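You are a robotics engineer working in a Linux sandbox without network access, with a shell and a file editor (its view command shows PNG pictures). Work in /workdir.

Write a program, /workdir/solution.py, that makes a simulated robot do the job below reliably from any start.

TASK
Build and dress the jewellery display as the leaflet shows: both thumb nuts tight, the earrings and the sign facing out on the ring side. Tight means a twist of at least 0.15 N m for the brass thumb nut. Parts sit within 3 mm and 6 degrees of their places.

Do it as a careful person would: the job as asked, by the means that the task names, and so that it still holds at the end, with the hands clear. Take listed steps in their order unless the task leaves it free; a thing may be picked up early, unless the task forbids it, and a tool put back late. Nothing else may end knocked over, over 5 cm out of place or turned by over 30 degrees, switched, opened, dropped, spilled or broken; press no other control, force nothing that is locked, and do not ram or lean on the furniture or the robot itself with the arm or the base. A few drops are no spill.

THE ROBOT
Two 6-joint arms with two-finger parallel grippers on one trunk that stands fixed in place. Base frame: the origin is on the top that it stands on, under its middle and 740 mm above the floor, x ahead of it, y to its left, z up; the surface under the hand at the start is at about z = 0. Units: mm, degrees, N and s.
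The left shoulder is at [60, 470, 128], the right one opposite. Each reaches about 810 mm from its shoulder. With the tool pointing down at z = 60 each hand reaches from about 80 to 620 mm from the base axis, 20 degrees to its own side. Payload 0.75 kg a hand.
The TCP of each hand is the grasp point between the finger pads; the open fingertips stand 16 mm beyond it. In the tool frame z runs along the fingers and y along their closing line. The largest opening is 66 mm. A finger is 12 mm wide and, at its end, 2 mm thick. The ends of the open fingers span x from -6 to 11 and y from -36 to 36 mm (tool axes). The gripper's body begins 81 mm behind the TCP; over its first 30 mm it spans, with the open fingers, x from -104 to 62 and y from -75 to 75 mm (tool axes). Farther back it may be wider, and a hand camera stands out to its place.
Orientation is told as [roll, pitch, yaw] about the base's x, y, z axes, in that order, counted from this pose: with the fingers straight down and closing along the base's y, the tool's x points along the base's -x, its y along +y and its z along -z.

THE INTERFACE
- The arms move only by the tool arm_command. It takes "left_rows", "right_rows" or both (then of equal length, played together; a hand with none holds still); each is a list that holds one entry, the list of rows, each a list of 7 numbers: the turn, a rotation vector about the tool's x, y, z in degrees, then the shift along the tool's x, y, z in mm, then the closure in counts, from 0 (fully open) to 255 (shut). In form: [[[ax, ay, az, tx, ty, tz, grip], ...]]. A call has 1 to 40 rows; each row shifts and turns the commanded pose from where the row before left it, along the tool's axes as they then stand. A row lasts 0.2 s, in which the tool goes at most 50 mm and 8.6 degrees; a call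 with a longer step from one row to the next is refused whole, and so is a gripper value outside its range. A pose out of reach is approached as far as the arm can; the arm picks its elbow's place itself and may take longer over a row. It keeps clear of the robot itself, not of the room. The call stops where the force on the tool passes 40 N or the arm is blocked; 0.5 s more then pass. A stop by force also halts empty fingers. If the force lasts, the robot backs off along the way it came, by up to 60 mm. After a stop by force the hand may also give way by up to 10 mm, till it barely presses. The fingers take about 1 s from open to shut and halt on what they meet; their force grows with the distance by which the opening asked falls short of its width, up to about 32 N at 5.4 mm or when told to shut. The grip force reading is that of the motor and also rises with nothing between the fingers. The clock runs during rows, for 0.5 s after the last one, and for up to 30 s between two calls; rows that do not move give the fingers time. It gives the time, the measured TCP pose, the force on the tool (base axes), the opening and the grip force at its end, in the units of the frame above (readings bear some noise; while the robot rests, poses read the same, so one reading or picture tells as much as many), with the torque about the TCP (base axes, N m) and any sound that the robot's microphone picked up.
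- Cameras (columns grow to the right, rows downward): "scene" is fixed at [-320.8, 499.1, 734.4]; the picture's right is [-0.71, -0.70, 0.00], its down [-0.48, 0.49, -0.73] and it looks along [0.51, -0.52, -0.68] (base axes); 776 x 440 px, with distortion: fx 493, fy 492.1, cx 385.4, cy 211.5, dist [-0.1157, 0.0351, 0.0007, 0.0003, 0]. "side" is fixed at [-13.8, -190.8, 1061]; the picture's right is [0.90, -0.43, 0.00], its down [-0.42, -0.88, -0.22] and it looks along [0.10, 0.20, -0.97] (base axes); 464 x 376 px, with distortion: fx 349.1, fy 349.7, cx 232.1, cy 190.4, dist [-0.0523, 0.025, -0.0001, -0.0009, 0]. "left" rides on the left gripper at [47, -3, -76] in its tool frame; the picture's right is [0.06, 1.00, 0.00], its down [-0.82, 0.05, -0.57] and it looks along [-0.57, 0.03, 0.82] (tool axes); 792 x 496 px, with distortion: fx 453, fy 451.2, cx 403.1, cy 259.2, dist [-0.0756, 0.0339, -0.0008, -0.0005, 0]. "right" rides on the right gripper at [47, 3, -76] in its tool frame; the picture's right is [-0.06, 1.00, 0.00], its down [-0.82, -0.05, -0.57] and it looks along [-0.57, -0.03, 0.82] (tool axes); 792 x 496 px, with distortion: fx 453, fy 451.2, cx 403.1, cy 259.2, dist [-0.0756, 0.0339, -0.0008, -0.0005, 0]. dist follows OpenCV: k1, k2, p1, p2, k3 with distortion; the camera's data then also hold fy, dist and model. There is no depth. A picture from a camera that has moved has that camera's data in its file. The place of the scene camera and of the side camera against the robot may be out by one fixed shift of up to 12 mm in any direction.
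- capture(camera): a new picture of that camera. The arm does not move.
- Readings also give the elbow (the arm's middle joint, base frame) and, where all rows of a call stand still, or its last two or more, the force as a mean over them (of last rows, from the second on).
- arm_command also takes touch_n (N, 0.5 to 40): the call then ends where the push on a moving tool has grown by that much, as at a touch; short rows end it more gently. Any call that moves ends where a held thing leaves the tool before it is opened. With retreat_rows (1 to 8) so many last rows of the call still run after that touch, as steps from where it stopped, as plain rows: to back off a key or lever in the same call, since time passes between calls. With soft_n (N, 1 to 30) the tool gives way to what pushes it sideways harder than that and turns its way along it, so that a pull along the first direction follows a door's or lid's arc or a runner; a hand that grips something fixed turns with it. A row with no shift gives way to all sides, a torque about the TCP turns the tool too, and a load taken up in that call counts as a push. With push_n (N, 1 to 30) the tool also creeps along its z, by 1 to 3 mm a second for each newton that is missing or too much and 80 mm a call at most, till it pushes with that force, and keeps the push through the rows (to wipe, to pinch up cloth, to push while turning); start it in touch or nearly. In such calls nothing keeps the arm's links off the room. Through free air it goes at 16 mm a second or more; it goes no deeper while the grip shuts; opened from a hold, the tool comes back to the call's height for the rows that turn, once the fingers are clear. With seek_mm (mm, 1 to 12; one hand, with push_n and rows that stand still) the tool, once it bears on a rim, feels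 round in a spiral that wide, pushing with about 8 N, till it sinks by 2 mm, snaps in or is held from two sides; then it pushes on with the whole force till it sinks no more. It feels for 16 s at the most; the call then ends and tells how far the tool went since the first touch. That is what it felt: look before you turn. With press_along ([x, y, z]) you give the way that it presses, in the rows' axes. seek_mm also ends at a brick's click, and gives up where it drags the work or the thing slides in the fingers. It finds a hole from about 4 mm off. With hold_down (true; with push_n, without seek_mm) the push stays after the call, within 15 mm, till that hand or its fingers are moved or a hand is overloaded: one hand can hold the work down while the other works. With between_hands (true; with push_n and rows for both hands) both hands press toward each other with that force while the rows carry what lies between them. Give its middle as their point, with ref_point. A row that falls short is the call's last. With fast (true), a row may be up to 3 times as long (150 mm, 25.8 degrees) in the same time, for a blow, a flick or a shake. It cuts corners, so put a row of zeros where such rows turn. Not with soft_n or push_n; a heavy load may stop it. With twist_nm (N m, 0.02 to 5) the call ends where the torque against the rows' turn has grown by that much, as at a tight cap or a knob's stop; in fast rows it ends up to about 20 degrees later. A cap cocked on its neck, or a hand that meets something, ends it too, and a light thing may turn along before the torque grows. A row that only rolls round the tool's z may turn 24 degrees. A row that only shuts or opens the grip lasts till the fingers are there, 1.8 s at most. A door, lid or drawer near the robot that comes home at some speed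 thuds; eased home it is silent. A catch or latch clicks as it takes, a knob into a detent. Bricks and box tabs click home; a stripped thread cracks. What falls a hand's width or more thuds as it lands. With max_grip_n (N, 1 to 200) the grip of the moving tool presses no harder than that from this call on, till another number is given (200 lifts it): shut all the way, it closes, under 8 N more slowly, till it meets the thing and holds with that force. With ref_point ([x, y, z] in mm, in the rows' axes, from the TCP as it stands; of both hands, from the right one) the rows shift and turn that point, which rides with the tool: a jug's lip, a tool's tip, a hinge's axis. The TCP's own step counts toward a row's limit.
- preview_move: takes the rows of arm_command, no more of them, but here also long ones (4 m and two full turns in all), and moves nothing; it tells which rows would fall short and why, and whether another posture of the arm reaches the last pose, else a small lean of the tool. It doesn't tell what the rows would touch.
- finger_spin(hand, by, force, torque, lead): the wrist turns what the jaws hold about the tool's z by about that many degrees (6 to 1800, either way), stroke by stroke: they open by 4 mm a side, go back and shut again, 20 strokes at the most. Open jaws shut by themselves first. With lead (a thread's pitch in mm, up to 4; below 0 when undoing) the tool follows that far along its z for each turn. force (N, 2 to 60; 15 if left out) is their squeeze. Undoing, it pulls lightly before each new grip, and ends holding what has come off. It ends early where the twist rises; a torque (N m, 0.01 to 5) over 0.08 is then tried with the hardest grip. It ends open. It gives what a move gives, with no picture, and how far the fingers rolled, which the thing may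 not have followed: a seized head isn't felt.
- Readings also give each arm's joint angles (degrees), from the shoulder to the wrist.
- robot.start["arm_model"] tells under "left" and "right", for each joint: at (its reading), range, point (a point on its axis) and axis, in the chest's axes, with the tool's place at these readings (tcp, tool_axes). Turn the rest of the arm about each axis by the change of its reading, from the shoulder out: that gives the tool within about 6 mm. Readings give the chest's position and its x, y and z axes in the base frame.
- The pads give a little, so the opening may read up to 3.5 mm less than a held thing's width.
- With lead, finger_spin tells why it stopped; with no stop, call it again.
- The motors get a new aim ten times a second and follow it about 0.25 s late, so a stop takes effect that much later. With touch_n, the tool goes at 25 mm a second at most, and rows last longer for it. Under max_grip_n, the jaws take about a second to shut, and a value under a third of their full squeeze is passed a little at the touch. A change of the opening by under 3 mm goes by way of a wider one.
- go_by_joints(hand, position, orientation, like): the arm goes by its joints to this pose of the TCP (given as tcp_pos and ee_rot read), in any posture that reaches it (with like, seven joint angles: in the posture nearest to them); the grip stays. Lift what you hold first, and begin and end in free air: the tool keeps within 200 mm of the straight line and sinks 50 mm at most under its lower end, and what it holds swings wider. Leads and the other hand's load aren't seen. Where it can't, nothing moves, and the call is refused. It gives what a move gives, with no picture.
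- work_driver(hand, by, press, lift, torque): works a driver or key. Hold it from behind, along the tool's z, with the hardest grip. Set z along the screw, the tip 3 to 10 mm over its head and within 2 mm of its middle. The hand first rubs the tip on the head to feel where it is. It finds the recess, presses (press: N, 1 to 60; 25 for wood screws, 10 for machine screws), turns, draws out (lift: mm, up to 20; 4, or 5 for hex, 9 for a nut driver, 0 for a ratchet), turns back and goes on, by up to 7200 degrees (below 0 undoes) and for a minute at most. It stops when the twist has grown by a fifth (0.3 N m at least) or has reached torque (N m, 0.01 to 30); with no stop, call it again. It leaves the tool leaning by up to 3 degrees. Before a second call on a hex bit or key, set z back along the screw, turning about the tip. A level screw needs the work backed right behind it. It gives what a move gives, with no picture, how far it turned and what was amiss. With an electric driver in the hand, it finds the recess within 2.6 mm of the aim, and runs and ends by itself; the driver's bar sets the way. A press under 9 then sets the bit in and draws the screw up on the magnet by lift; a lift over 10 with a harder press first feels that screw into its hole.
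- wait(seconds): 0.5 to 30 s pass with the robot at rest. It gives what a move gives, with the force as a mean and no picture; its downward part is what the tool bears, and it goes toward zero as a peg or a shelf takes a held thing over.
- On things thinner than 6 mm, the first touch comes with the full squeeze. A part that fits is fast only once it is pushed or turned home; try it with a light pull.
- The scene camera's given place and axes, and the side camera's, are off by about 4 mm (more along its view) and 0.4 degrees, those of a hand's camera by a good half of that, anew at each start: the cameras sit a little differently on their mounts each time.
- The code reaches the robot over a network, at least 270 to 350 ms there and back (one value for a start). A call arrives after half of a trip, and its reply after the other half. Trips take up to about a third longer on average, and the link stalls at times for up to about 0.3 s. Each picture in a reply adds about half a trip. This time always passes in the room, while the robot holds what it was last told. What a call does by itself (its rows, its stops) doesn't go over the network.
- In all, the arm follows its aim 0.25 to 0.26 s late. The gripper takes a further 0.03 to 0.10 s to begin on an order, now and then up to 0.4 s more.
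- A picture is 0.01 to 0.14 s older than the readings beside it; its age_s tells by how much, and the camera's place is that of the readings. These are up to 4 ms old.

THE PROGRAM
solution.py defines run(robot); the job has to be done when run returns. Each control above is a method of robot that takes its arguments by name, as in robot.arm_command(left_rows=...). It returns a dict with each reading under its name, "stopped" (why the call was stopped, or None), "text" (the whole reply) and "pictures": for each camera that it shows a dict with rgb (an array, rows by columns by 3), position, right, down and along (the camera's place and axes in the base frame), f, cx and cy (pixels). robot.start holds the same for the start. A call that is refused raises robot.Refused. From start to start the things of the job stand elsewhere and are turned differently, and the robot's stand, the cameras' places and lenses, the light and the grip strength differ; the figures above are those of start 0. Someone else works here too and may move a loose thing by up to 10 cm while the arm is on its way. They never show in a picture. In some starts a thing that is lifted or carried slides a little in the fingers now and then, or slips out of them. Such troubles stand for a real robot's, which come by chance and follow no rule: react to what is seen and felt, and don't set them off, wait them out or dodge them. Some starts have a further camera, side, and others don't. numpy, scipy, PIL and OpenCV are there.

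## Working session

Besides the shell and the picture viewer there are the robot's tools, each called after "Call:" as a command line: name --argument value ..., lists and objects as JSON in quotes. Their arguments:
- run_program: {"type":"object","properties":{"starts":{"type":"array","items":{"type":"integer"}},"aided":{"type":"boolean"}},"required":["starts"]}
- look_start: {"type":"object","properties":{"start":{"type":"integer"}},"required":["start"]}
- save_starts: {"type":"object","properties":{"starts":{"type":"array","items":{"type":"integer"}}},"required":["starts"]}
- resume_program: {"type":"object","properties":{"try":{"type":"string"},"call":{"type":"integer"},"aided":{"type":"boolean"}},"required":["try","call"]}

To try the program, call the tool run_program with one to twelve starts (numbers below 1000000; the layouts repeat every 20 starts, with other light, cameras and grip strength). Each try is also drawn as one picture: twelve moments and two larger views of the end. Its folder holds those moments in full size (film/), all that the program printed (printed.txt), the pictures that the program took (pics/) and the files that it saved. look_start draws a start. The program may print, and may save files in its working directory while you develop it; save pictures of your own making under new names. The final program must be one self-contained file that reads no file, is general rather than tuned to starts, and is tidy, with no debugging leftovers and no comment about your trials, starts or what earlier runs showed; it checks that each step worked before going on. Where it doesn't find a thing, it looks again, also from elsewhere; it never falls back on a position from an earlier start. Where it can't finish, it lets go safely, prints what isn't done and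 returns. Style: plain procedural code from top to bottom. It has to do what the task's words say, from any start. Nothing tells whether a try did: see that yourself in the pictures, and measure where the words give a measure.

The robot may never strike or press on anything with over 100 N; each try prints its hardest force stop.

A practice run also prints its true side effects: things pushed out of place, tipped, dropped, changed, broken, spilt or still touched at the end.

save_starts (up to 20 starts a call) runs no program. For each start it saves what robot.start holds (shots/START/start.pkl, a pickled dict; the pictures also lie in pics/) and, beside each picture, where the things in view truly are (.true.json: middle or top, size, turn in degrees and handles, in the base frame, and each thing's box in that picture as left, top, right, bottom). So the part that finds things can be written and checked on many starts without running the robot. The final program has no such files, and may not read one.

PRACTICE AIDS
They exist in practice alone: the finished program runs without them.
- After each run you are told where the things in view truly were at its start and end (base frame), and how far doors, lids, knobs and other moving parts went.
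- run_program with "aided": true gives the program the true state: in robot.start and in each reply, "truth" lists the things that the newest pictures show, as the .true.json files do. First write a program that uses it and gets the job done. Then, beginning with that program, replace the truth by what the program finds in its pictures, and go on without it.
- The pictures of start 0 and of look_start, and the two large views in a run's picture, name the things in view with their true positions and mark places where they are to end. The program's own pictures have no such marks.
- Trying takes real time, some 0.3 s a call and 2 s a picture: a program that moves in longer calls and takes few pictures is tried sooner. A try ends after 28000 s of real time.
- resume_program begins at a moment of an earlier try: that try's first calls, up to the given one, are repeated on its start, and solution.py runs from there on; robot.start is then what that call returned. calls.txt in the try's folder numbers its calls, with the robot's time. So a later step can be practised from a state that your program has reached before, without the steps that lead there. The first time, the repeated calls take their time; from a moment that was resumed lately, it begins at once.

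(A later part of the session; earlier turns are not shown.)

Call:
run_program --starts '[2010,2012,2013,2014,2015,2016,2017,2018,2019,2028,2030,2051]'

```text
start 2010: the program ran to its end; ended at 1941 s after 923 calls; force stops 0; side effects: none; picture: runs/038_start2010/film.png
truly, at the start (base frame, mm): display base middle [439.0, -47.0, 13.0], turned -93.0 degrees; square post middle [447.0, 184.0, 60.0], turned -77.0 degrees; square post middle [363.0, -223.0, 60.0], turned -54.0 degrees; slotted shelf middle [160.0, -140.0, 8.0], turned -109.0 degrees; ring cone middle [210.0, 195.0, 27.0], turned -133.0 degrees; jade ring middle [261.0, 163.0, 5.0], turned -54.0 degrees; ring cone middle [341.0, 256.0, 27.0], turned 3.0 degrees; amber ring middle [395.0, 203.0, 5.0], turned 31.0 degrees; ring cone middle [334.0, 106.0, 27.0], turned -107.0 degrees; amethyst ring middle [218.0, 84.0, 5.0], turned -179.0 degrees; turquoise earring card middle [319.0, -455.0, 41.0], turned -76.0 degrees; carnelian earring card middle [366.0, -355.0, 41.0], turned -76.0 degrees; lapis earring card middle [298.0, -373.0, 41.0], turned -76.0 degrees; small sign middle [387.0, -438.0, 31.0], turned -76.0 degrees; brass thumb nut middle [438.0, 331.0, 8.0], turned 153.0 degrees; brass thumb nut middle [300.0, -248.0, 8.0], turned -87.0 degrees
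truly, at the end (base frame, mm): display base middle [425.0, -27.0, 13.0], turned -92.0 degrees; square post middle [464.0, 84.0, 70.0], turned -4.0 degrees; square post middle [457.0, -140.0, 70.0], turned 176.0 degrees; slotted shelf middle [460.0, -27.0, 113.0], turned 89.0 degrees; ring cone middle [392.0, 19.0, 46.0], turned -61.0 degrees; jade ring middle [395.0, 74.0, 36.0], turned 153.0 degrees; ring cone middle [394.0, 74.0, 46.0], turned -107.0 degrees; amber ring middle [394.0, 19.0, 36.0], turned -76.0 degrees; ring cone middle [391.0, -36.0, 46.0], turned -94.0 degrees; amethyst ring middle [391.0, -36.0, 36.0], turned 180.0 degrees; turquoise earring card middle [458.0, 29.0, 144.0], turned -91.0 degrees; carnelian earring card middle [457.0, -27.0, 144.0], turned -91.0 degrees; lapis earring card middle [456.0, -83.0, 144.0], turned -91.0 degrees; small sign middle [389.0, -108.0, 39.0], turned -92.0 degrees; brass thumb nut middle [464.0, 85.0, 129.0], turned -4.0 degrees; brass thumb nut middle [457.0, -140.0, 129.0], turned 114.0 degrees
The display is built and dressed.

start 2012: the program ran to its end; ended at 1720 s after 828 calls; force stops 0; side effects: none; picture: runs/038_start2012/film.png
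truly, at the start (base frame, mm): display base middle [389.0, -27.0, 13.0], turned -90.0 degrees; square post middle [483.0, 130.0, 60.0], turned -69.0 degrees; square post middle [452.0, -232.0, 60.0], turned -77.0 degrees; slotted shelf middle [170.0, 23.0, 8.0], turned 114.0 degrees; ring cone middle [488.0, 25.0, 27.0], turned 11.0 degrees; jade ring middle [242.0, 217.0, 5.0], turned -43.0 degrees; ring cone middle [445.0, 243.0, 27.0], turned -155.0 degrees; amber ring middle [379.0, 244.0, 5.0], turned 14.0 degrees; ring cone middle [326.0, 200.0, 27.0], turned 85.0 degrees; amethyst ring middle [188.0, 291.0, 5.0], turned 140.0 degrees; turquoise earring card middle [404.0, -423.0, 41.0], turned -100.0 degrees; carnelian earring card middle [487.0, -351.0, 41.0], turned -100.0 degrees; lapis earring card middle [418.0, -339.0, 41.0], turned -100.0 degrees; small sign middle [472.0, -435.0, 31.0], turned -100.0 degrees; brass thumb nut middle [437.0, 192.0, 8.0], turned -140.0 degrees; brass thumb nut middle [232.0, -196.0, 8.0], turned -61.0 degrees
truly, at the end (base frame, mm): display base middle [386.0, -30.0, 13.0], turned -92.0 degrees; square post middle [425.0, 81.0, 70.0], turned -94.0 degrees; square post middle [418.0, -143.0, 70.0], turned -94.0 degrees; slotted shelf middle [422.0, -31.0, 113.0], turned 88.0 degrees; ring cone middle [352.0, -40.0, 46.0], turned -79.0 degrees; jade ring middle [356.0, 71.0, 36.0], turned 88.0 degrees; ring cone middle [355.0, 70.0, 46.0], turned -168.0 degrees; amber ring middle [353.0, 14.0, 36.0], turned 73.0 degrees; ring cone middle [353.0, 15.0, 46.0], turned -77.0 degrees; amethyst ring middle [352.0, -41.0, 36.0], turned -146.0 degrees; turquoise earring card middle [421.0, 26.0, 144.0], turned -92.0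 degrees; carnelian earring card middle [419.0, -31.0, 144.0], turned -92.0 degrees; lapis earring card middle [417.0, -86.0, 144.0], turned -92.0 degrees; small sign middle [350.0, -111.0, 39.0], turned -92.0 degrees; brass thumb nut middle [425.0, 81.0, 129.0], turned -160.0 degrees; brass thumb nut middle [418.0, -143.0, 129.0], turned 127.0 degrees
The display is built and dressed.

start 2013: the program ran to its end; ended at 1610 s after 812 calls; force stops 0; side effects: none; picture: runs/038_start2013/film.png
truly, at the start (base frame, mm): display base middle [394.0, -61.0, 13.0], turned -86.0 degrees; square post middle [422.0, 180.0, 60.0], turned -100.0 degrees; square post middle [477.0, -269.0, 60.0], turned -92.0 degrees; slotted shelf middle [160.0, -29.0, 8.0], turned 126.0 degrees; ring cone middle [496.0, 139.0, 27.0], turned -83.0 degrees; jade ring middle [149.0, 265.0, 5.0], turned 7.0 degrees; ring cone middle [380.0, 133.0, 27.0], turned -36.0 degrees; amber ring middle [279.0, 197.0, 5.0], turned -13.0 degrees; ring cone middle [326.0, 114.0, 27.0], turned 80.0 degrees; amethyst ring middle [386.0, 282.0, 5.0], turned 93.0 degrees; turquoise earring card middle [354.0, -349.0, 41.0], turned -95.0 degrees; carnelian earring card middle [432.0, -271.0, 41.0], turned -95.0 degrees; lapis earring card middle [362.0, -265.0, 41.0], turned -95.0 degrees; small sign middle [423.0, -356.0, 31.0], turned -95.0 degrees; brass thumb nut middle [314.0, 317.0, 8.0], turned -38.0 degrees; brass thumb nut middle [162.0, -320.0, 8.0], turned 25.0 degrees
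truly, at the end (base frame, mm): display base middle [389.0, -61.0, 13.0], turned -85.0 degrees; square post middle [415.0, 54.0, 70.0], turned -87.0 degrees; square post middle [435.0, -169.0, 70.0], turned -87.0 degrees; slotted shelf middle [426.0, -57.0, 113.0], turned 95.0 degrees; ring cone middle [352.0, -19.0, 46.0], turned 175.0 degrees; jade ring middle [348.0, 35.0, 36.0], turned 158.0 degrees; ring cone middle [356.0, -74.0, 46.0], turned -139.0 degrees; amber ring middle [353.0, -20.0, 36.0], turned 71.0 degrees; ring cone middle [347.0, 36.0, 46.0], turned 160.0 degrees; amethyst ring middle [357.0, -75.0, 36.0], turned 141.0 degrees; turquoise earring card middle [417.0, -1.0, 144.0], turned -85.0 degrees; carnelian earring card middle [422.0, -57.0, 144.0], turned -85.0 degrees; lapis earring card middle [427.0, -113.0, 144.0], turned -85.0 degrees; small sign middle [363.0, -145.0, 39.0], turned -85.0 degrees; brass thumb nut middle [415.0, 54.0, 129.0], turned 66.0 degrees; brass thumb nut middle [435.0, -169.0, 129.0], turned -136.0 degrees
The display is built and dressed.

start 2014: the program ran to its end; ended at 1551 s after 744 calls; force stops 0; side effects: none; picture: runs/038_start2014/film.png
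truly, at the start (base frame, mm): display base middle [294.0, 54.0, 13.0], turned -91.0 degrees; square post middle [349.0, 258.0, 60.0], turned -57.0 degrees; square post middle [393.0, -206.0, 60.0], turned -96.0 degrees; slotted shelf middle [190.0, -15.0, 8.0], turned -91.0 degrees; ring cone middle [85.0, -41.0, 27.0], turned -5.0 degrees; jade ring middle [273.0, 343.0, 5.0], turned -57.0 degrees; ring cone middle [178.0, 154.0, 27.0], turned 92.0 degrees; amber ring middle [428.0, 284.0, 5.0], turned 124.0 degrees; ring cone middle [203.0, 378.0, 27.0], turned -69.0 degrees; amethyst ring middle [103.0, 284.0, 5.0], turned -37.0 degrees; turquoise earring card middle [191.0, -365.0, 41.0], turned -61.0 degrees; carnelian earring card middle [212.0, -257.0, 41.0], turned -61.0 degrees; lapis earring card middle [151.0, -290.0, 41.0], turned -61.0 degrees; small sign middle [252.0, -332.0, 31.0], turned -61.0 degrees; brass thumb nut middle [202.0, 285.0, 8.0], turned -65.0 degrees; brass thumb nut middle [494.0, -272.0, 8.0], turned 35.0 degrees
truly, at the end (base frame, mm): display base middle [291.0, 49.0, 13.0], turned -93.0 degrees; square post middle [332.0, 160.0, 70.0], turned 85.0 degrees; square post middle [322.0, -64.0, 70.0], turned -95.0 degrees; slotted shelf middle [328.0, 48.0, 113.0], turned -93.0 degrees; ring cone middle [257.0, 41.0, 46.0], turned -65.0 degrees; jade ring middle [263.0, 151.0, 36.0], turned -146.0 degrees; ring cone middle [262.0, 151.0, 46.0], turned 64.0 degrees; amber ring middle [261.0, 96.0, 36.0], turned -29.0 degrees; ring cone middle [260.0, 96.0, 46.0], turned -162.0 degrees; amethyst ring middle [258.0, 40.0, 36.0], turned -87.0 degrees; turquoise earring card middle [327.0, 105.0, 144.0], turned -93.0 degrees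; carnelian earring card middle [321.0, -7.0, 144.0], turned -93.0 degrees; lapis earring card middle [324.0, 49.0, 144.0], turned -93.0 degrees; small sign middle [254.0, -31.0, 39.0], turned -93.0 degrees; brass thumb nut middle [332.0, 160.0, 129.0], turned -112.0 degrees; brass thumb nut middle [322.0, -64.0, 129.0], turned -18.0 degrees
The display is built and dressed.

start 2015: the program ran to its end; ended at 1966 s after 901 calls; force stops 0; side effects: none; picture: runs/038_start2015/film.png
truly, at the start (base frame, mm): display base middle [405.0, -25.0, 13.0], turned -91.0 degrees; square post middle [404.0, 139.0, 60.0], turned -99.0 degrees; square post middle [361.0, -250.0, 60.0], turned -117.0 degrees; slotted shelf middle [301.0, 25.0, 8.0], turned 88.0 degrees; ring cone middle [371.0, 224.0, 27.0], turned -173.0 degrees; jade ring middle [482.0, 169.0, 5.0], turned -73.0 degrees; ring cone middle [262.0, 301.0, 27.0], turned 103.0 degrees; amber ring middle [181.0, 125.0, 5.0], turned 114.0 degrees; ring cone middle [238.0, 246.0, 27.0], turned -98.0 degrees; amethyst ring middle [499.0, -107.0, 5.0], turned -84.0 degrees; turquoise earring card middle [175.0, -282.0, 41.0], turned -105.0 degrees; carnelian earring card middle [265.0, -217.0, 41.0], turned -105.0 degrees; lapis earring card middle [197.0, -199.0, 41.0], turned -105.0 degrees; small sign middle [243.0, -299.0, 31.0], turned -105.0 degrees; brass thumb nut middle [305.0, 215.0, 8.0], turned 53.0 degrees; brass thumb nut middle [207.0, -109.0, 8.0], turned -30.0 degrees
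truly, at the end (base frame, mm): display base middle [401.0, -27.0, 13.0], turned -93.0 degrees; square post middle [443.0, 83.0, 70.0], turned -5.0 degrees; square post middle [432.0, -140.0, 70.0], turned -95.0 degrees; slotted shelf middle [438.0, -28.0, 113.0], turned 87.0 degrees; ring cone middle [372.0, 74.0, 46.0], turned -20.0 degrees; jade ring middle [373.0, 75.0, 36.0], turned 116.0 degrees; ring cone middle [367.0, -35.0, 46.0], turned 171.0 degrees; amber ring middle [371.0, 19.0, 36.0], turned -20.0 degrees; ring cone middle [370.0, 19.0, 46.0], turned 113.0 degrees; amethyst ring middle [367.0, -36.0, 36.0], turned 37.0 degrees; turquoise earring card middle [437.0, 28.0, 144.0], turned -93.0 degrees; carnelian earring card middle [435.0, -28.0, 144.0], turned -93.0 degrees; lapis earring card middle [432.0, -84.0, 144.0], turned -93.0 degrees; small sign middle [364.0, -107.0, 39.0], turned -93.0 degrees; brass thumb nut middle [443.0, 83.0, 129.0], turned 142.0 degrees; brass thumb nut middle [432.0, -140.0, 129.0], turned 116.0 degrees
Trying again: the shelf has slipped out of the fingers
The display is built and dressed.

start 2016: the program ran to its end; ended at 1896 s after 888 calls; force stops 0; side effects: none; picture: runs/038_start2016/film.png
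truly, at the start (base frame, mm): display base middle [342.0, -9.0, 13.0], turned -90.0 degrees; square post middle [428.0, 233.0, 60.0], turned -98.0 degrees; square post middle [458.0, -143.0, 60.0], turned -77.0 degrees; slotted shelf middle [236.0, 27.0, 8.0], turned -88.0 degrees; ring cone middle [474.0, 262.0, 27.0], turned -57.0 degrees; jade ring middle [518.0, 348.0, 5.0], turned -9.0 degrees; ring cone middle [336.0, 380.0, 27.0], turned -178.0 degrees; amber ring middle [368.0, 253.0, 5.0], turned 82.0 degrees; ring cone middle [143.0, 22.0, 27.0], turned -31.0 degrees; amethyst ring middle [183.0, -132.0, 5.0], turned 72.0 degrees; turquoise earring card middle [282.0, -322.0, 41.0], turned -81.0 degrees; carnelian earring card middle [338.0, -227.0, 41.0], turned -81.0 degrees; lapis earring card middle [269.0, -239.0, 41.0], turned -81.0 degrees; small sign middle [351.0, -311.0, 31.0], turned -81.0 degrees; brass thumb nut middle [171.0, 177.0, 8.0], turned -111.0 degrees; brass thumb nut middle [443.0, -298.0, 8.0], turned -99.0 degrees
truly, at the end (base frame, mm): display base middle [339.0, -12.0, 13.0], turned -92.0 degrees; square post middle [379.0, 99.0, 70.0], turned 176.0 degrees; square post middle [371.0, -125.0, 70.0], turned -4.0 degrees; slotted shelf middle [376.0, -13.0, 113.0], turned -92.0 degrees; ring cone middle [306.0, -20.0, 46.0], turned -28.0 degrees; jade ring middle [310.0, 88.0, 36.0], turned 32.0 degrees; ring cone middle [307.0, 34.0, 46.0], turned -135.0 degrees; amber ring middle [308.0, 34.0, 36.0], turned -27.0 degrees; ring cone middle [309.0, 89.0, 46.0], turned 170.0 degrees; amethyst ring middle [307.0, -21.0, 36.0], turned -80.0 degrees; turquoise earring card middle [375.0, 43.0, 144.0], turned -92.0 degrees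; carnelian earring card middle [372.0, -12.0, 144.0], turned -92.0 degrees; lapis earring card middle [370.0, -69.0, 144.0], turned -92.0 degrees; small sign middle [303.0, -92.0, 39.0], turned -92.0 degrees; brass thumb nut middle [379.0, 99.0, 129.0], turned 11.0 degrees; brass thumb nut middle [371.0, -125.0, 129.0], turned -43.0 degrees
Trying again: the jade isn't where it was expected
The display is built and dressed.

start 2017: the program ran to its end; ended at 1640 s after 812 calls; force stops 0; side effects: none; picture: runs/038_start2017/film.png
truly, at the start (base frame, mm): display base middle [439.0, -34.0, 13.0], turned -83.0 degrees; square post middle [461.0, 147.0, 60.0], turned -118.0 degrees; square post middle [368.0, -243.0, 60.0], turned -60.0 degrees; slotted shelf middle [216.0, -121.0, 8.0], turned -36.0 degrees; ring cone middle [399.0, 324.0, 27.0], turned -174.0 degrees; jade ring middle [316.0, 228.0, 5.0], turned 118.0 degrees; ring cone middle [288.0, 130.0, 27.0], turned 40.0 degrees; amber ring middle [420.0, 197.0, 5.0], turned -176.0 degrees; ring cone middle [152.0, 264.0, 27.0], turned 31.0 degrees; amethyst ring middle [226.0, 79.0, 5.0], turned 156.0 degrees; turquoise earring card middle [245.0, -425.0, 41.0], turned -55.0 degrees; carnelian earring card middle [255.0, -316.0, 41.0], turned -55.0 degrees; lapis earring card middle [197.0, -355.0, 41.0], turned -55.0 degrees; small sign middle [302.0, -386.0, 31.0], turned -55.0 degrees; brass thumb nut middle [468.0, 242.0, 8.0], turned 89.0 degrees; brass thumb nut middle [434.0, -286.0, 8.0], turned 164.0 degrees
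truly, at the end (base frame, mm): display base middle [435.0, -37.0, 13.0], turned -85.0 degrees; square post middle [461.0, 78.0, 70.0], turned -177.0 degrees; square post middle [481.0, -145.0, 70.0], turned -177.0 degrees; slotted shelf middle [471.0, -33.0, 113.0], turned -85.0 degrees; ring cone middle [393.0, 59.0, 46.0], turned 41.0 degrees; jade ring middle [393.0, 58.0, 36.0], turned -40.0 degrees; ring cone middle [398.0, 4.0, 46.0], turned 120.0 degrees; amber ring middle [397.0, 3.0, 36.0], turned -175.0 degrees; ring cone middle [403.0, -50.0, 46.0], turned -97.0 degrees; amethyst ring middle [403.0, -50.0, 36.0], turned -152.0 degrees; turquoise earring card middle [462.0, 23.0, 144.0], turned -85.0 degrees; carnelian earring card middle [467.0, -33.0, 144.0], turned -85.0 degrees; lapis earring card middle [473.0, -89.0, 144.0], turned -85.0 degrees; small sign middle [409.0, -121.0, 39.0], turned -85.0 degrees; brass thumb nut middle [461.0, 78.0, 129.0], turned -45.0 degrees; brass thumb nut middle [481.0, -145.0, 129.0], turned -56.0 degrees
The display is built and dressed.

start 2018: the program ran to its end; ended at 1658 s after 805 calls; force stops 0; side effects: none; picture: runs/038_start2018/film.png
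truly, at the start (base frame, mm): display base middle [427.0, 6.0, 13.0], turned -98.0 degrees; square post middle [446.0, 206.0, 60.0], turned -57.0 degrees; square post middle [473.0, -180.0, 60.0], turned -121.0 degrees; slotted shelf middle [157.0, -1.0, 8.0], turned 83.0 degrees; ring cone middle [485.0, 303.0, 27.0], turned -2.0 degrees; jade ring middle [305.0, 60.0, 5.0], turned 17.0 degrees; ring cone middle [303.0, 183.0, 27.0], turned 90.0 degrees; amber ring middle [578.0, 359.0, 5.0], turned 160.0 degrees; ring cone middle [231.0, 301.0, 27.0], turned -98.0 degrees; amethyst ring middle [397.0, 226.0, 5.0], turned -62.0 degrees; turquoise earring card middle [259.0, -320.0, 41.0], turned -76.0 degrees; carnelian earring card middle [306.0, -220.0, 41.0], turned -76.0 degrees; lapis earring card middle [238.0, -238.0, 41.0], turned -76.0 degrees; small sign middle [326.0, -303.0, 31.0], turned -76.0 degrees; brass thumb nut middle [240.0, 134.0, 8.0], turned -126.0 degrees; brass thumb nut middle [404.0, -175.0, 8.0], turned 5.0 degrees
truly, at the end (base frame, mm): display base middle [425.0, 5.0, 13.0], turned -98.0 degrees; square post middle [477.0, 110.0, 70.0], turned -10.0 degrees; square post middle [445.0, -111.0, 70.0], turned -100.0 degrees; slotted shelf middle [461.0, 0.0, 113.0], turned 82.0 degrees; ring cone middle [398.0, 54.0, 46.0], turned -39.0 degrees; jade ring middle [407.0, 108.0, 36.0], turned 100.0 degrees; ring cone middle [406.0, 108.0, 46.0], turned -67.0 degrees; amber ring middle [398.0, 53.0, 36.0], turned 75.0 degrees; ring cone middle [390.0, -1.0, 46.0], turned -35.0 degrees; amethyst ring middle [391.0, -1.0, 36.0], turned -174.0 degrees; turquoise earring card middle [466.0, 56.0, 144.0], turned -98.0 degrees; carnelian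 earring card middle [458.0, 0.0, 144.0], turned -98.0 degrees; lapis earring card middle [450.0, -55.0, 144.0], turned -98.0 degrees; small sign middle [380.0, -71.0, 39.0], turned -98.0 degrees; brass thumb nut middle [477.0, 110.0, 129.0], turned 78.0 degrees; brass thumb nut middle [445.0, -111.0, 129.0], turned -39.0 degrees
The display is built and dressed.

start 2019: the program ran to its end; ended at 1593 s after 780 calls; force stops 0; side effects: none; picture: runs/038_start2019/film.png
truly, at the start (base frame, mm): display base middle [352.0, 22.0, 13.0], turned 88.0 degrees; square post middle [436.0, 229.0, 60.0], turned -81.0 degrees; square post middle [380.0, -229.0, 60.0], turned -72.0 degrees; slotted shelf middle [180.0, -35.0, 8.0], turned 92.0 degrees; ring cone middle [280.0, 427.0, 27.0], turned 66.0 degrees; jade ring middle [505.0, 356.0, 5.0], turned -178.0 degrees; ring cone middle [97.0, 243.0, 27.0], turned 101.0 degrees; amber ring middle [330.0, 390.0, 5.0], turned 45.0 degrees; ring cone middle [218.0, 170.0, 27.0], turned -29.0 degrees; amethyst ring middle [337.0, 282.0, 5.0], turned -73.0 degrees; turquoise earring card middle [198.0, -315.0, 41.0], turned -112.0 degrees; carnelian earring card middle [295.0, -263.0, 41.0], turned -112.0 degrees; lapis earring card middle [230.0, -236.0, 41.0], turned -112.0 degrees; small sign middle [262.0, -341.0, 31.0], turned -112.0 degrees; brass thumb nut middle [279.0, 229.0, 8.0], turned 90.0 degrees; brass thumb nut middle [453.0, -58.0, 8.0], turned -162.0 degrees
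truly, at the end (base frame, mm): display base middle [352.0, 21.0, 13.0], turned 88.0 degrees; square post middle [320.0, 134.0, 70.0], turned 176.0 degrees; square post middle [312.0, -90.0, 70.0], turned -94.0 degrees; slotted shelf middle [316.0, 21.0, 113.0], turned 88.0 degrees; ring cone middle [387.0, 29.0, 46.0], turned 168.0 degrees; jade ring middle [384.0, -82.0, 36.0], turned 34.0 degrees; ring cone middle [385.0, -26.0, 46.0], turned -84.0 degrees; amber ring middle [385.0, -27.0, 36.0], turned 171.0 degrees; ring cone middle [383.0, -81.0, 46.0], turned -127.0 degrees; amethyst ring middle [387.0, 29.0, 36.0], turned 23.0 degrees; turquoise earring card middle [317.0, -34.0, 144.0], turned 88.0 degrees; carnelian earring card middle [319.0, 22.0, 144.0], turned 88.0 degrees; lapis earring card middle [321.0, 78.0, 144.0], turned 88.0 degrees; small sign middle [389.0, 101.0, 39.0], turned 88.0 degrees; brass thumb nut middle [320.0, 134.0, 129.0], turned -88.0 degrees; brass thumb nut middle [312.0, -90.0, 129.0], turned 115.0 degrees
The display is built and dressed.

start 2028: the program ran to its end; ended at 1723 s after 804 calls; force stops 0; side effects: none; picture: runs/038_start2028/film.png
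truly, at the start (base frame, mm): display base middle [354.0, -11.0, 13.0], turned -86.0 degrees; square post middle [448.0, 220.0, 60.0], turned -100.0 degrees; square post middle [436.0, -194.0, 60.0], turned -59.0 degrees; slotted shelf middle [239.0, -24.0, 8.0], turned 90.0 degrees; ring cone middle [151.0, 192.0, 27.0], turned 39.0 degrees; jade ring middle [178.0, -10.0, 5.0], turned 9.0 degrees; ring cone middle [313.0, 238.0, 27.0], turned -35.0 degrees; amber ring middle [513.0, 310.0, 5.0], turned -65.0 degrees; ring cone middle [427.0, 168.0, 27.0], turned 28.0 degrees; amethyst ring middle [221.0, 279.0, 5.0], turned 168.0 degrees; turquoise earring card middle [271.0, -329.0, 41.0], turned -61.0 degrees; carnelian earring card middle [291.0, -221.0, 41.0], turned -61.0 degrees; lapis earring card middle [230.0, -255.0, 41.0], turned -61.0 degrees; small sign middle [332.0, -295.0, 31.0], turned -61.0 degrees; brass thumb nut middle [134.0, 57.0, 8.0], turned 88.0 degrees; brass thumb nut middle [459.0, 51.0, 8.0], turned -139.0 degrees
truly, at the end (base frame, mm): display base middle [352.0, -13.0, 13.0], turned -87.0 degrees; square post middle [383.0, 101.0, 70.0], turned -179.0 degrees; square post middle [394.0, -123.0, 70.0], turned -89.0 degrees; slotted shelf middle [388.0, -11.0, 113.0], turned 93.0 degrees; ring cone middle [316.0, 30.0, 46.0], turned 139.0 degrees; jade ring middle [314.0, 84.0, 36.0], turned -93.0 degrees; ring cone middle [314.0, 85.0, 46.0], turned 75.0 degrees; amber ring middle [316.0, 31.0, 36.0], turned 108.0 degrees; ring cone middle [319.0, -25.0, 46.0], turned -105.0 degrees; amethyst ring middle [320.0, -25.0, 36.0], turned 24.0 degrees; turquoise earring card middle [383.0, 45.0, 144.0], turned -87.0 degrees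; carnelian earring card middle [385.0, -10.0, 144.0], turned -87.0 degrees; lapis earring card middle [388.0, -67.0, 144.0], turned -87.0 degrees; small sign middle [323.0, -96.0, 39.0], turned -87.0 degrees; brass thumb nut middle [383.0, 101.0, 129.0], turned -20.0 degrees; brass thumb nut middle [394.0, -123.0, 129.0], turned -63.0 degrees
The display is built and dressed.

start 2030: the program ran to its end; ended at 1825 s after 861 calls; force stops 0; side effects: none; picture: runs/038_start2030/film.png
truly, at the start (base frame, mm): display base middle [439.0, -47.0, 13.0], turned -93.0 degrees; square post middle [447.0, 185.0, 60.0], turned -77.0 degrees; square post middle [363.0, -223.0, 60.0], turned -54.0 degrees; slotted shelf middle [160.0, -140.0, 8.0], turned -109.0 degrees; ring cone middle [210.0, 195.0, 27.0], turned -133.0 degrees; jade ring middle [261.0, 163.0, 5.0], turned -54.0 degrees; ring cone middle [341.0, 256.0, 27.0], turned 3.0 degrees; amber ring middle [395.0, 203.0, 5.0], turned 31.0 degrees; ring cone middle [334.0, 106.0, 27.0], turned -107.0 degrees; amethyst ring middle [218.0, 84.0, 5.0], turned -179.0 degrees; turquoise earring card middle [320.0, -455.0, 41.0], turned -76.0 degrees; carnelian earring card middle [366.0, -355.0, 41.0], turned -76.0 degrees; lapis earring card middle [298.0, -373.0, 41.0], turned -76.0 degrees; small sign middle [387.0, -438.0, 31.0], turned -76.0 degrees; brass thumb nut middle [438.0, 332.0, 8.0], turned 153.0 degrees; brass thumb nut middle [300.0, -248.0, 8.0], turned -87.0 degrees
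truly, at the end (base frame, mm): display base middle [422.0, -25.0, 13.0], turned -92.0 degrees; square post middle [463.0, 86.0, 70.0], turned -94.0 degrees; square post middle [454.0, -138.0, 70.0], turned -95.0 degrees; slotted shelf middle [459.0, -26.0, 113.0], turned 88.0 degrees; ring cone middle [390.0, 21.0, 46.0], turned -58.0 degrees; jade ring middle [393.0, 75.0, 36.0], turned 156.0 degrees; ring cone middle [393.0, 76.0, 46.0], turned -103.0 degrees; amber ring middle [390.0, 20.0, 36.0], turned -92.0 degrees; ring cone middle [388.0, -34.0, 46.0], turned -104.0 degrees; amethyst ring middle [390.0, -34.0, 36.0], turned -168.0 degrees; turquoise earring card middle [458.0, 31.0, 144.0], turned -92.0 degrees; carnelian earring card middle [455.0, -26.0, 144.0], turned -92.0 degrees; lapis earring card middle [454.0, -81.0, 144.0], turned -92.0 degrees; small sign middle [386.0, -106.0, 39.0], turned -92.0 degrees; brass thumb nut middle [463.0, 86.0, 129.0], turned -151.0 degrees; brass thumb nut middle [454.0, -138.0, 129.0], turned 120.0 degrees
The display is built and dressed.

start 2051: the program ran to its end; ended at 1849 s after 894 calls; force stops 0; side effects: none; picture: runs/038_start2051/film.png
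truly, at the start (base frame, mm): display base middle [406.0, -1.0, 13.0], turned 107.0 degrees; square post middle [427.0, 181.0, 60.0], turned -73.0 degrees; square post middle [429.0, -197.0, 60.0], turned -129.0 degrees; slotted shelf middle [222.0, -44.0, 8.0], turned 103.0 degrees; ring cone middle [332.0, 376.0, 27.0], turned 29.0 degrees; jade ring middle [307.0, 455.0, 5.0], turned -138.0 degrees; ring cone middle [209.0, 124.0, 27.0], turned -140.0 degrees; amber ring middle [262.0, 132.0, 5.0], turned 12.0 degrees; ring cone middle [141.0, 107.0, 27.0], turned -73.0 degrees; amethyst ring middle [480.0, 201.0, 5.0], turned -146.0 degrees; turquoise earring card middle [194.0, -346.0, 41.0], turned -86.0 degrees; carnelian earring card middle [258.0, -256.0, 41.0], turned -86.0 degrees; lapis earring card middle [188.0, -261.0, 41.0], turned -86.0 degrees; small sign middle [263.0, -341.0, 31.0], turned -86.0 degrees; brass thumb nut middle [376.0, 297.0, 8.0], turned 101.0 degrees; brass thumb nut middle [360.0, -269.0, 8.0], turned -60.0 degrees
truly, at the end (base frame, mm): display base middle [399.0, 7.0, 13.0], turned 105.0 degrees; square post middle [335.0, 106.0, 70.0], turned -77.0 degrees; square post middle [392.0, -110.0, 70.0], turned -167.0 degrees; slotted shelf middle [363.0, -2.0, 113.0], turned -75.0 degrees; ring cone middle [443.0, -28.0, 46.0], turned -104.0 degrees; jade ring middle [458.0, -80.0, 36.0], turned -115.0 degrees; ring cone middle [429.0, 25.0, 46.0], turned -77.0 degrees; amber ring middle [443.0, -27.0, 36.0], turned 73.0 degrees; ring cone middle [457.0, -81.0, 46.0], turned -89.0 degrees; amethyst ring middle [429.0, 24.0, 36.0], turned -88.0 degrees; turquoise earring card middle [381.0, -55.0, 144.0], turned 105.0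 degrees; carnelian earring card middle [366.0, -1.0, 144.0], turned 105.0 degrees; lapis earring card middle [352.0, 53.0, 144.0], turned 105.0 degrees; small sign middle [411.0, 95.0, 39.0], turned 105.0 degrees; brass thumb nut middle [335.0, 107.0, 129.0], turned -79.0 degrees; brass thumb nut middle [392.0, -110.0, 129.0], turned 164.0 degrees
The display is built and dressed.
```

```bash
cd /workdir; pkill -f t48.py; cp solution.py /workdir/solution_038.py; cp -r src src_038; ls runs/038_start2014/pics | grep png | head -60 | tr '\n' ' '; echo; cat mont.py; cat build.sh; cat final.sh; ls dev src; cat dev/core.py | head -60; head -c 1500 runs/038_start2014/calls.txt
```

```text
000_left.png 000_right.png 000_scene.png 000_side.png 006_left.png 009_left.png 011_left.png 014_left.png 016_left.png 019_left.png 024_left.png 027_left.png 029_left.png 034_right.png 037_right.png 039_right.png 042_right.png 045_right.png 047_right.png 050_right.png 052_right.png 055_right.png 058_right.png 061_right.png 063_right.png 066_right.png 068_right.png 071_right.png 073_right.png 076_right.png 080_left.png 082_left.png 084_left.png 087_left.png 089_left.png 091_left.png 094_left.png 096_left.png 098_left.png 101_left.png 104_left.png 106_left.png 113_left.png 114_right.png 117_left.png 118_right.png 123_left.png 124_right.png 129_left.png 130_right.png 133_left.png 137_left.png 139_left.png 146_left.png 147_right.png 149_left.png 150_right.png 156_left.png 157_right.png 161_left.png 
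import sys,cv2,numpy as np
# usage: mont.py out cols scale rot files...
out,cols,sc,rot=sys.argv[1],int(sys.argv[2]),float(sys.argv[3]),int(sys.argv[4])
ims=[]
for f in sys.argv[5:]:
    im=cv2.imread(f)
    if rot: im=im[::-1,::-1].copy()
    im=cv2.resize(im,(int(792*sc),int(496*sc)),interpolation=cv2.INTER_AREA if sc<1 else cv2.INTER_CUBIC)
    cv2.putText(im,f.split('/')[-1],(5,15),0,.5,(0,255,255),1); ims.append(im)
while len(ims)%cols: ims.append(ims[0]*0)
cv2.imwrite(out,np.vstack([np.hstack(ims[i:i+cols]) for i in range(0,len(ims),cols)]))
#!/bin/bash
# build.sh [experiment]: development build
cd /workdir; (cat src/[a-y]_*.py; [ -n "$1" ] && cat dev/$1.py; echo; echo "run = wrap(run)") > solution.py; python -m py_compile solution.py
#!/bin/bash
# final.sh: the finished program, without any development aid
cd /workdir; python - <<'PY'
import glob,re
s=''.join(open(f).read() for f in sorted(glob.glob('src/[a-i]_*.py')))
s=''.join(l for l in s.splitlines(True) if not re.match(r'\s*(if .*: )?(log|snapshot|log_truth)\(',l))
open('solution.py','w').write(s.rstrip('\n')+'\n')
PY
python -m py_compile solution.py; python dev/names.py solution.py long; wc solution.py
dev:
X.pkl
a1.py
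a10.py
a11.py
a2.py
a3.py
a4.py
a5.py
a6.py
a7.py
a8.py
a9.py
basetop.npy
c1.py
c2.py
cal.pkl
core.py
ct.py
d1.py
e1.py
e2.py
e3.py
e4.py
e5.py
f1.py
fake0.py
fin.py
ih.py
jf.py
jf2.py
jf3.py
jl.py
kin.py
lg
lib0.py
m1.py
m2.py
mc1.txt
na.py
names.py
ov.py
pl.py
pl2.py
pl3.py
r1.py
rep.py
rows209.txt
s1.py
s2.py
sg.pkl
sh1.py
sh2.py
sights.pkl
sm
t1.py
t10.py
t11.py
t12.py
t13.py
t2.py
t20.py
t21.py
t22.py
t23.py
t24.py
t25.py
t26.py
t3.py
t4.py
t40.py
t41.py
t42.py
t43.py
t44.py
t45.py
t46.py
t47.py
t48.py
t5.py
t5b.py
t6.py
t7.py
t8.py
t9.py
tr.py
vis0.py
x1.py
x2.py
x3.py
x30.py
x31.py
x32.py
x4.py
x5.py
x6.py
x7.py
x8.py

src:
a_geom.py
b_model.py
c_vision.py
d_motion.py
e_look.py
f_find.py
g_grips.py
h_handle.py
i_job.py
y_dev.py
import glob,pickle,sys,os,json
for _f in sorted(glob.glob('/workdir/src/[a-y]_*.py')): exec(compile(open(_f).read(),_f,'exec'))
np.set_printoptions(suppress=True,linewidth=200,precision=2)
def draw(pic,things,k=1,gam=.7,box=None):
    im=(255*(pic.rgb[:,:,::-1]/255)**gam).astype(np.uint8)
    x0,y0,x1,y1=box or (0,0,im.shape[1],im.shape[0])
    im=cv2.resize(im[y0:y1,x0:x1],None,fx=k,fy=k,interpolation=cv2.INTER_CUBIC if k>1 else cv2.INTER_AREA)
    for t in things:
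        e=edge_candidates(t,pic,3)
        ok=(e.weights*(np.abs(e.offsets)<1.6)).max(1)
        for p,o in zip(e.pixels,ok):
            c=(0,255,0) if o>.5 else (0,255,255) if o>.2 else (0,0,255)
            cv2.circle(im,tuple(int(v) for v in (((p-[x0,y0])+.5)*k-.5)*16),14,c,-1,cv2.LINE_AA,4)
    return im
def hs(ims):
    H=max(i.shape[0] for i in ims);return np.hstack([np.pad(i,((0,H-i.shape[0]),(0,3),(0,0))) for i in ims])
def vs(ims):
    H=max(i.shape[1] for i in ims);return np.vstack([np.pad(i,((0,3),(0,H-i.shape[1]),(0,0))) for i in ims])
def grid(ims,n,out='/workdir/v/a.png'): cv2.imwrite(out,vs([hs(ims[i:i+n]) for i in range(0,len(ims),n)]))
def campose(c):
    T=shift(*c['position']);T[:3,:3]=Rotation.from_matrix(np.array([c['right'],c['down'],c['along']]).T).as_matrix();return T
def truths(s):
    T={}
    for f in glob.glob(f'/workdir/shots/{s%20}/pics/*.true.json'):
        for t in json.load(open(f))['things']: T[(t['name'],tuple(t['centre']))]=t
    return [T[k] for k in sorted(T)]
def mount0(s):
    T=shift(47.2,-3*s,-75.9);T[:3,:3]=Rotation.from_matrix(np.array([[.06*s,.9982,0],[-.817,.049*s,-.5746],[-.5736,.0345*s,.8184]]).T).as_matrix();return T
def picfiles(run):
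    F=sorted(glob.glob(f'/workdir/runs/{run}/pics/*.png'),key=lambda f:int(os.path.basename(f).split('_')[0]))
    return F[len(F)-open(f'/workdir/runs/{run}/trace.txt').read().count(' capture '):]
def picdata(f):
    d=json.load(open(f[:-4]+'.json'));d['rgb']=cv2.imread(f)[:,:,::-1].copy();return d
def loadsnap(run,n):
    files=picfiles(run)
    class U(pickle.Unpickler):
        def persistent_load(self,k):
            if k[0]=='shape': return SHAPES[k[1]]
            if k[0]=='rgb' and k[1] is None: return np.zeros((496,792,3),np.uint8)
            if k[0]=='rgb': return cv2.imread(files[k[1]] if isinstance(k[1],int) else f'/workdir/runs/{run}/pics/000_{k[1]}.png')[:,:,::-1].copy()
    job,extra=U(open(f'/workdir/runs/{run}/snap{n:03d}.pkl','rb')).load()
    vars(JOB).update(vars(job))
    for e in extra:
        for p in e if isinstance(e,list) else [e]:
            if hasattr(p,'maps'): p.maps={}
    return extra
def named(n): return [t for t in JOB.things if t.name==n][0]
KIND={'display base':'base','slotted shelf':'shelf','ring cone':'cone','square post':'post','brass thumb nut':'nut','small sign':'sign','jade ring':'jade','amber ring':'amber','amethyst ring':'amethyst'}
def true_things(ts):
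    out=[]
    for i,t in enumerate(ts):
        k=KIND.get(t['name']) or (t['name'].split()[0] if 'earring' in t['name'] else None)
        if k is None: continue
        if k not in SHAPES: k='card'
        out.append(make_thing(t['name']+str(i),k,shift(t['centre'][0],t['centre'][1],t['foot_top_z'][0])@turn(Z,t['yaw'])))
    return out
def pix_rays(p,step):
    H,W=p.rgb.shape[:2];g=np.stack(np.meshgrid(np.arange(0.,W,step),np.arange(0.,H,step)),-1)
    r=cv2.undistortPoints(((g-p.centre)/p.focal).reshape(-1,1,2),np.eye(3),np.array(p.dist,float))[:,0]
    return carry(world(p),900*np.c_[r,np.ones(len(r))]),g.shape[:2]
1 1.0 s go_by_joints
2 2.1 s go_by_joints
3 5.8 s arm_command
4 8.3 s arm_command
5 8.6 s capture
6 17.3 s arm_command
7 17.7 s capture
8 21.4 s arm_command
9 21.7 s capture
10 25.9 s arm_command
11 26.3 s capture
12 29.0 s arm_command
13 29.4 s capture
14 34.2 s arm_command
15 34.5 s capture
16 40.6 s arm_command
17 45.8 s arm_command
18 46.2 s capture
19 51.8 s arm_command
20 52.1 s capture
21 56.5 s arm_command
22 56.8 s capture
23 62.6 s arm_command
24 66.1 s arm_command
25 66.5 s capture
26 75.6 s arm_command
27 75.9 s capture
28 80.0 s arm_command
29 80.3 s capture
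30 84.0 s arm_command
31 84.4 s capture
32 92.8 s arm_command
33 93.2 s capture
34 96.8 s arm_command
35 97.1 s capture
36 100.7 s arm_command
37 101.0 s capture
38 105.8 s arm_command
39 106.1 s capture
40 111.4 s arm_command
41 111.8 s capture
42 115.2 s arm_command
43 115.5 s capture
44 118.3 s arm_command
45 118.7 s capture
46 121.3 s arm_command
47 121.7 s capture
48 125.7 s arm_command
49 126.0 s capture
50 130.8 s arm_command
51 131.2 s capture
52 133.8 s arm_command
53 134.1 s capture
54 137.1 s arm_command
55 137.5 s capture
56 146.6 s arm_command
57 146.9 s capture
58 151.6 s arm_command
59 154.4 s arm_command
60 154.8 s capture
61 157.4 s arm_command
62 157.7 s capture
63 160.8 s arm_command
64 161.1 s capture
65 164.5 s arm_command
66 164.9 s capture
67 167.7 s arm_command
68 168.0 s capture
69 171.7 s arm_command
70 172.0 s capture
71 179.8 s arm_command
72 180.2 s capture
73 183.4 s arm_command
```

```bash
cd /workdir && P=runs/038_start2014/pics; python mont.py v/a.png 3 0.62 1 $P/055_right.png $P/058_right.png $P/061_right.png $P/063_right.png $P/066_right.png $P/068_right.png $P/071_right.png $P/073_right.png $P/076_right.png; cat src/y_dev.py; ls runs | tr '\n' ' '; du -sh runs; df -h . | tail -1; nproc
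```

```text
import pickle, time, traceback, io
np.set_printoptions(suppress=True, linewidth=250, precision=2)
DEV = Record(file=None, clock=0, pics={}, npic=0, ncall=0, nsnap=0, truth=None, quiet=False, keep=[])
def log(*a):
    s = "%6.1f c%d p%d " % (DEV.clock, DEV.ncall, DEV.npic) + " ".join("%.2f" % v if isinstance(v, (float, np.floating)) else str(np.array(v) if isinstance(v, (list, tuple)) else v) for v in a)
    if DEV.file: DEV.file.write(s + "\n"); DEV.file.flush()
    elif not DEV.quiet: print(s)
class Saver(pickle.Pickler):
    def persistent_id(self, o):
        if isinstance(o, Proxy): return ("robot", 0)
        if isinstance(o, np.ndarray) and o.ndim >= 2 and o.dtype == np.uint8:
            return ("rgb", DEV.pics.get(o[::40, ::40].tobytes(), None)) if o.ndim == 3 else ("map", 0)
        if isinstance(o, Record) and hasattr(o, "hulls"):
            for k, v in SHAPES.items():
                if v is o: return ("shape", k)
def snapshot(tag, *extra):
    if DEV.file:
        DEV.nsnap += 1
        with open("snap%03d.pkl" % DEV.nsnap, "wb") as f: Saver(f).dump((JOB, extra))
        log("SNAP", DEV.nsnap, tag)
class Proxy:
    def __init__(self, robot):
        self.r, self.start, self.Refused = robot, robot.start, robot.Refused
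        for c, p in robot.start.get("pictures", {}).items(): DEV.pics[p["rgb"][::40, ::40].tobytes()] = c
        self.known = {}; self.f = open("trace.txt", "w"); self.g = open("replies.pkl", "wb")
        pickle.dump(("start", {k: v for k, v in robot.start.items() if k != "pictures"}), self.g)
    def __getattr__(self, name):
        def call(**kw):
            r = getattr(self.r, name)(**kw)
            DEV.ncall += 1
            DEV.clock = r.get("clock", DEV.clock)
            DEV.truth = r.get("truth", DEV.truth)
            DEV.reply = r
            pickle.dump((name, dict({k: v for k, v in r.items() if k != "pictures"}, kw=kw)), self.g); self.g.flush()
            for c, p in r.get("pictures", {}).items():
                DEV.pics[p["rgb"][::40, ::40].tobytes()] = DEV.npic; DEV.npic += 1
            h = "left" if "left_rows" in kw else "right" if "right_rows" in kw else kw.get("hand")
            odd = [l for l in r["text"].split("\n") if not l.startswith(("clock", "left_", "right_", "chest", "left joints", "right joints", "stops so far"))]
            self.f.write("%d %.1f %s %s %s %s\n" % (DEV.ncall, DEV.clock, name, {k: len(v[0]) if "_rows" in k and k != "retreat_rows" else v for k, v in kw.items()},
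                [r.get(h + k) for k in ("_tcp_pos", "_ee_rot", "_wrist_force", "_wrist_torque", "_width", "_gripper_force")] if h else "", odd if h else "")); self.f.flush()
            for t in r.get("truth") or []:
                c = np.array(t["centre"]); K = self.known.setdefault(t["name"], [])
                if DEV.ncall > 90 and min([norm(c - k) for k in K] + [99]) > 5 and min(norm(c - r.get(hd.name + "_tcp_pos", hd.pose[:3, 3])) for hd in JOB.hands) > 70: log("MOVED", t["name"], c, t["yaw"], t["tilt"])
                if min([norm(c - k) for k in K] + [99]) > 2: K.append(c)
            if h and odd: log("NOTE", name, h, " | ".join(odd)[:400])
            return r
        return call
def restore(robot, blob):
    import base64, zlib
    class U(pickle.Unpickler):
        def persistent_load(self, k):
            if k[0] == "shape": return SHAPES[k[1]]
            if k[0] == "rgb": return np.zeros((496, 792, 3), np.uint8)
    vars(JOB).update(vars(U(io.BytesIO(zlib.decompress(base64.b64decode(blob)))).load()[0]))
    JOB.robot = robot
    for h in JOB.hands: note_pose(h, h.reading)
def log_truth(part):
    T = [t for t in DEV.truth or [] if isinstance(t, dict)]
    B = [t for t in T if t["name"] == "display base"]
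    if B:
        B = shift(*B[0]["centre"][:2]) @ turn(Z, B[0]["yaw"])
        for t in T:
            c = carry(inv(B), [t["centre"]])[0]
            if part.kind in t["name"] and abs(c[0]) < 140 and abs(c[1]) < 65:
                log("TRUTH", t["name"], c, wrapped(t["yaw"] - heading(B)), {k: v for k, v in t.items() if k == "tilt"})
def wrap(fn):
    def run(robot):
        DEV.file = open("log.txt", "w")
        try: fn(Proxy(robot))
        except Exception: log(traceback.format_exc()); print(traceback.format_exc()[-200:]); snapshot("crash")
        log("END cpu", time.process_time())
    return run
002_start11 003_start0 004_start0 004_start14 004_start25 005_start0 006_start25 007_start25 008_start11 008_start19 008_start2 009_start11 010_start0 010_start1 010_start2 010_start3 010_start4 010_start5 010_start6 010_start7 010_start8 010_start9 011_start2 012_start2 013_start2 014_start2 015_start0 015_start9 016_start1 016_start3 016_start5 017_start0 017_start1 017_start10 017_start14 017_start2 017_start3 017_start4 017_start5 017_start6 017_start7 018_start11 018_start2 018_start4 018_start5 018_start7 018_start8 019_start20 019_start21 019_start22 019_start23 019_start24 019_start26 019_start27 019_start28 019_start29 019_start30 019_start34 019_start35 020_start22 021_start31 021_start32 021_start33 021_start36 021_start37 021_start38 021_start39 021_start45 021_start50 021_start52 021_start53 021_start56 022_start20 022_start21 022_start22 022_start23 022_start24 022_start26 022_start27 022_start28 022_start29 022_start30 022_start34 022_start35 023_start22 023_start23 023_start26 023_start28 024_start1000 024_start1001 024_start1002 024_start1003 024_start1004 024_start1005 024_start1006 024_start1007 024_start1008 024_start1009 024_start1010 024_start45 025_start1010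 025_start1011 025_start1012 025_start1013 025_start1014 025_start1015 025_start1016 025_start1017 025_start1018 025_start1019 025_start1030 025_start1050 026_start1011 027_start1011 028_start1011 029_start1011 030_start1011 031_start1011 032_start1011 033_start1011 034_start1011 035_start1011 036_start1011 037_start2000 037_start2001 037_start2002 037_start2003 037_start2004 037_start2005 037_start2006 037_start2007 037_start2008 037_start2009 037_start2011 037_start2031 038_start2010 038_start2012 038_start2013 038_start2014 038_start2015 038_start2016 038_start2017 038_start2018 038_start2019 038_start2028 038_start2030 038_start2051 15G	runs
/dev/vda        252G   16G   66G  20% /
2
```

View /workdir/v/a.png

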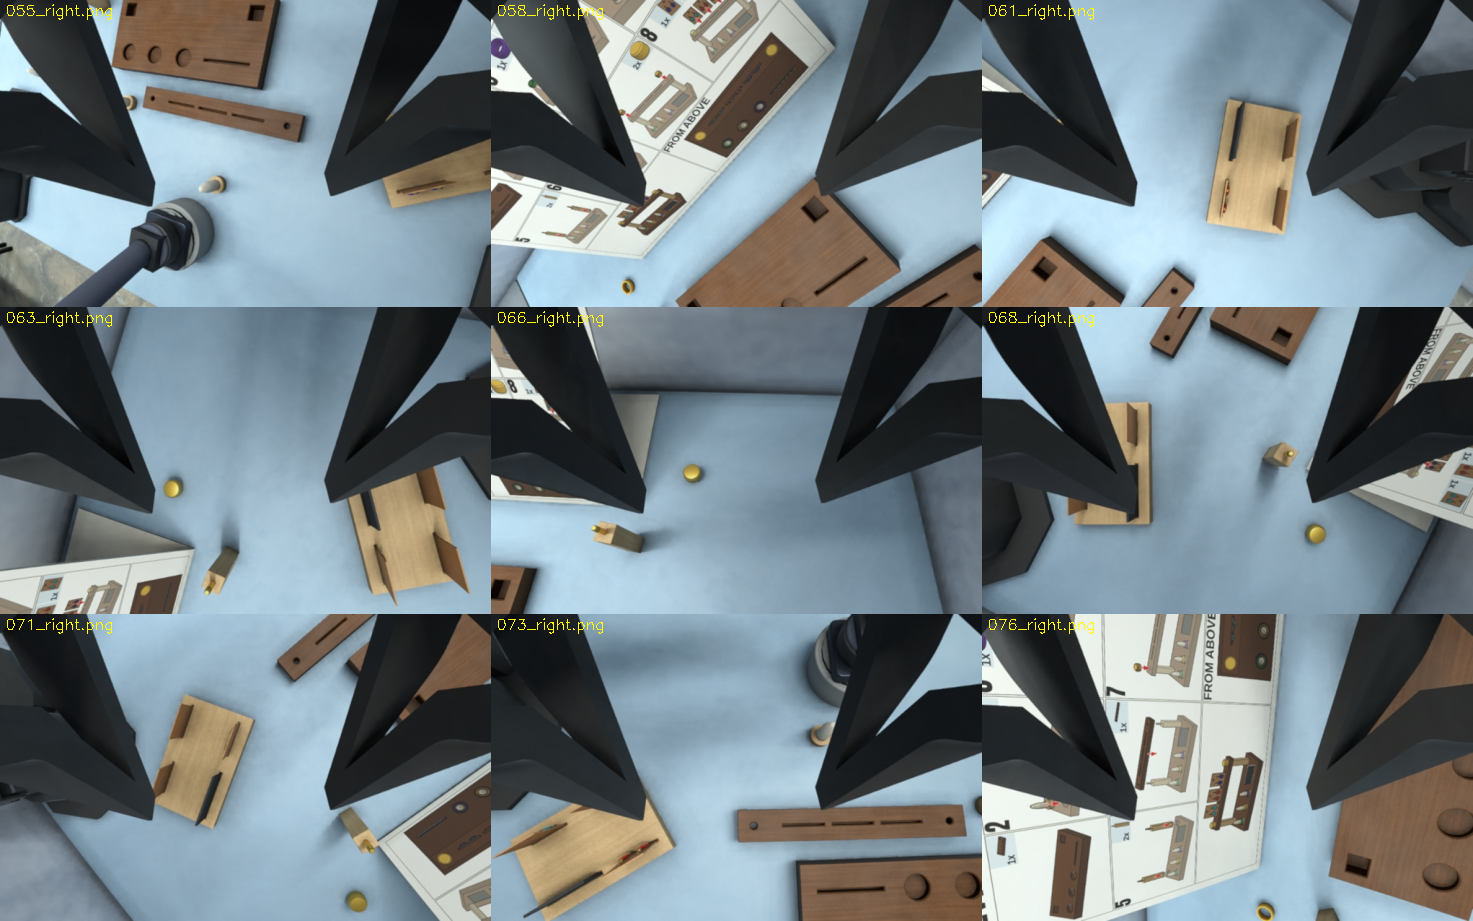

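```bash
cd /workdir && python - <<'E'
import glob,os,cv2,numpy as np
ims=[]
for r in sorted(glob.glob('runs/037_*')):
    F=sorted(glob.glob(r+'/pics/*.png'),key=lambda f:int(os.path.basename(f).split('_')[0]))[-2:]
    for f in F:
        im=cv2.resize(cv2.imread(f)[::-1,::-1][:400,140:660].copy(),None,fx=.5,fy=.5,interpolation=cv2.INTER_AREA)
        im=(255*(im/255)**.7).astype(np.uint8)
        cv2.putText(im,r[-4:],(5,15),0,.5,(0,255,255),1);ims.append(im)
cv2.imwrite('v/a.png',np.vstack([np.hstack(ims[i:i+6]) for i in range(0,24,6)]))
E
grep -h "TRUTH.*earring" runs/02[245]_*/log.txt | awk '{print $5, $8, $9}' | sed 's/\[//g' | awk '{x=$2; if(x=="")x=$3; printf "%s %d\n",$1,(x>20)-(x<-20)}' | sort | uniq -c; grep -n "snapshot\|log(" src/f_find.py src/e_look.py src/i_job.py; cat dev/sm dev/lg
```

```text
     22 carnelian 0
     22 lapis 1
     24 turquoise -1
      1 turquoise 0
      5 turquoise 1
src/f_find.py:93:    log("credit", thing.name, world(thing)[:2, 3], sorted(scores), np.mean(hollow) if hollow else -1)
src/f_find.py:131:    log("leaflet", to_twist(JOB.leaflet.pose))
src/f_find.py:142:    log("rack", scores)
src/f_find.py:155:        log("recheck", thing.name, to_twist(world(thing)))
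src/f_find.py:174:        snapshot("found", pictures)
src/e_look.py:86:    log("sight", picture.hand.name, borne, share, to_twist(inv(base.pose) @ seen.pose))
src/e_look.py:116:    log("adjust", result.x, np.sqrt(np.mean(result.fun ** 2)))
src/e_look.py:136:    log("spot", scores, to_twist(base.pose))
src/e_look.py:198:    log("survey", len(chosen), np.bincount(wanted))
src/i_job.py:29:            log("TROUBLE", trouble, traceback.format_exc() * (type(trouble) is not Trouble))
src/i_job.py:30:            snapshot("trouble")
src/i_job.py:51:            snapshot("installed")
src/i_job.py:71:    log("fetch", part.name, cost)
src/i_job.py:87:        log("leans", *[lean(card.pose) for card in cards])
src/i_job.py:127:        snapshot("installed")
#!/bin/bash
for r in /workdir/runs/$1*; do echo -n "== ${r##*/} "; /workdir/dev/lg ${r##*/} | grep -E 'PLAN|seen|TROUBLE' | awk '{ if ($4=="PLAN") printf "| %s %s ", $1,substr($5,1,4); else if ($4=="seen") printf "(%.0f)", $7; else printf " TROUBLE " }'; echo; done
#!/bin/bash
# lg RUN [from-pattern] : compact log
f=/workdir/runs/$1/log.txt
sed -n "/${2:-SNAP 1 found}/,\$p" $f | grep -v 'SNAP.*measure' | sed -E 's/ +/ /g; s/\[ /[/g; s/ \]/]/g; s/(^|[^0-9])0\./\1./g; s/^ ?([0-9]+)\.[0-9] /\1 /'
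```

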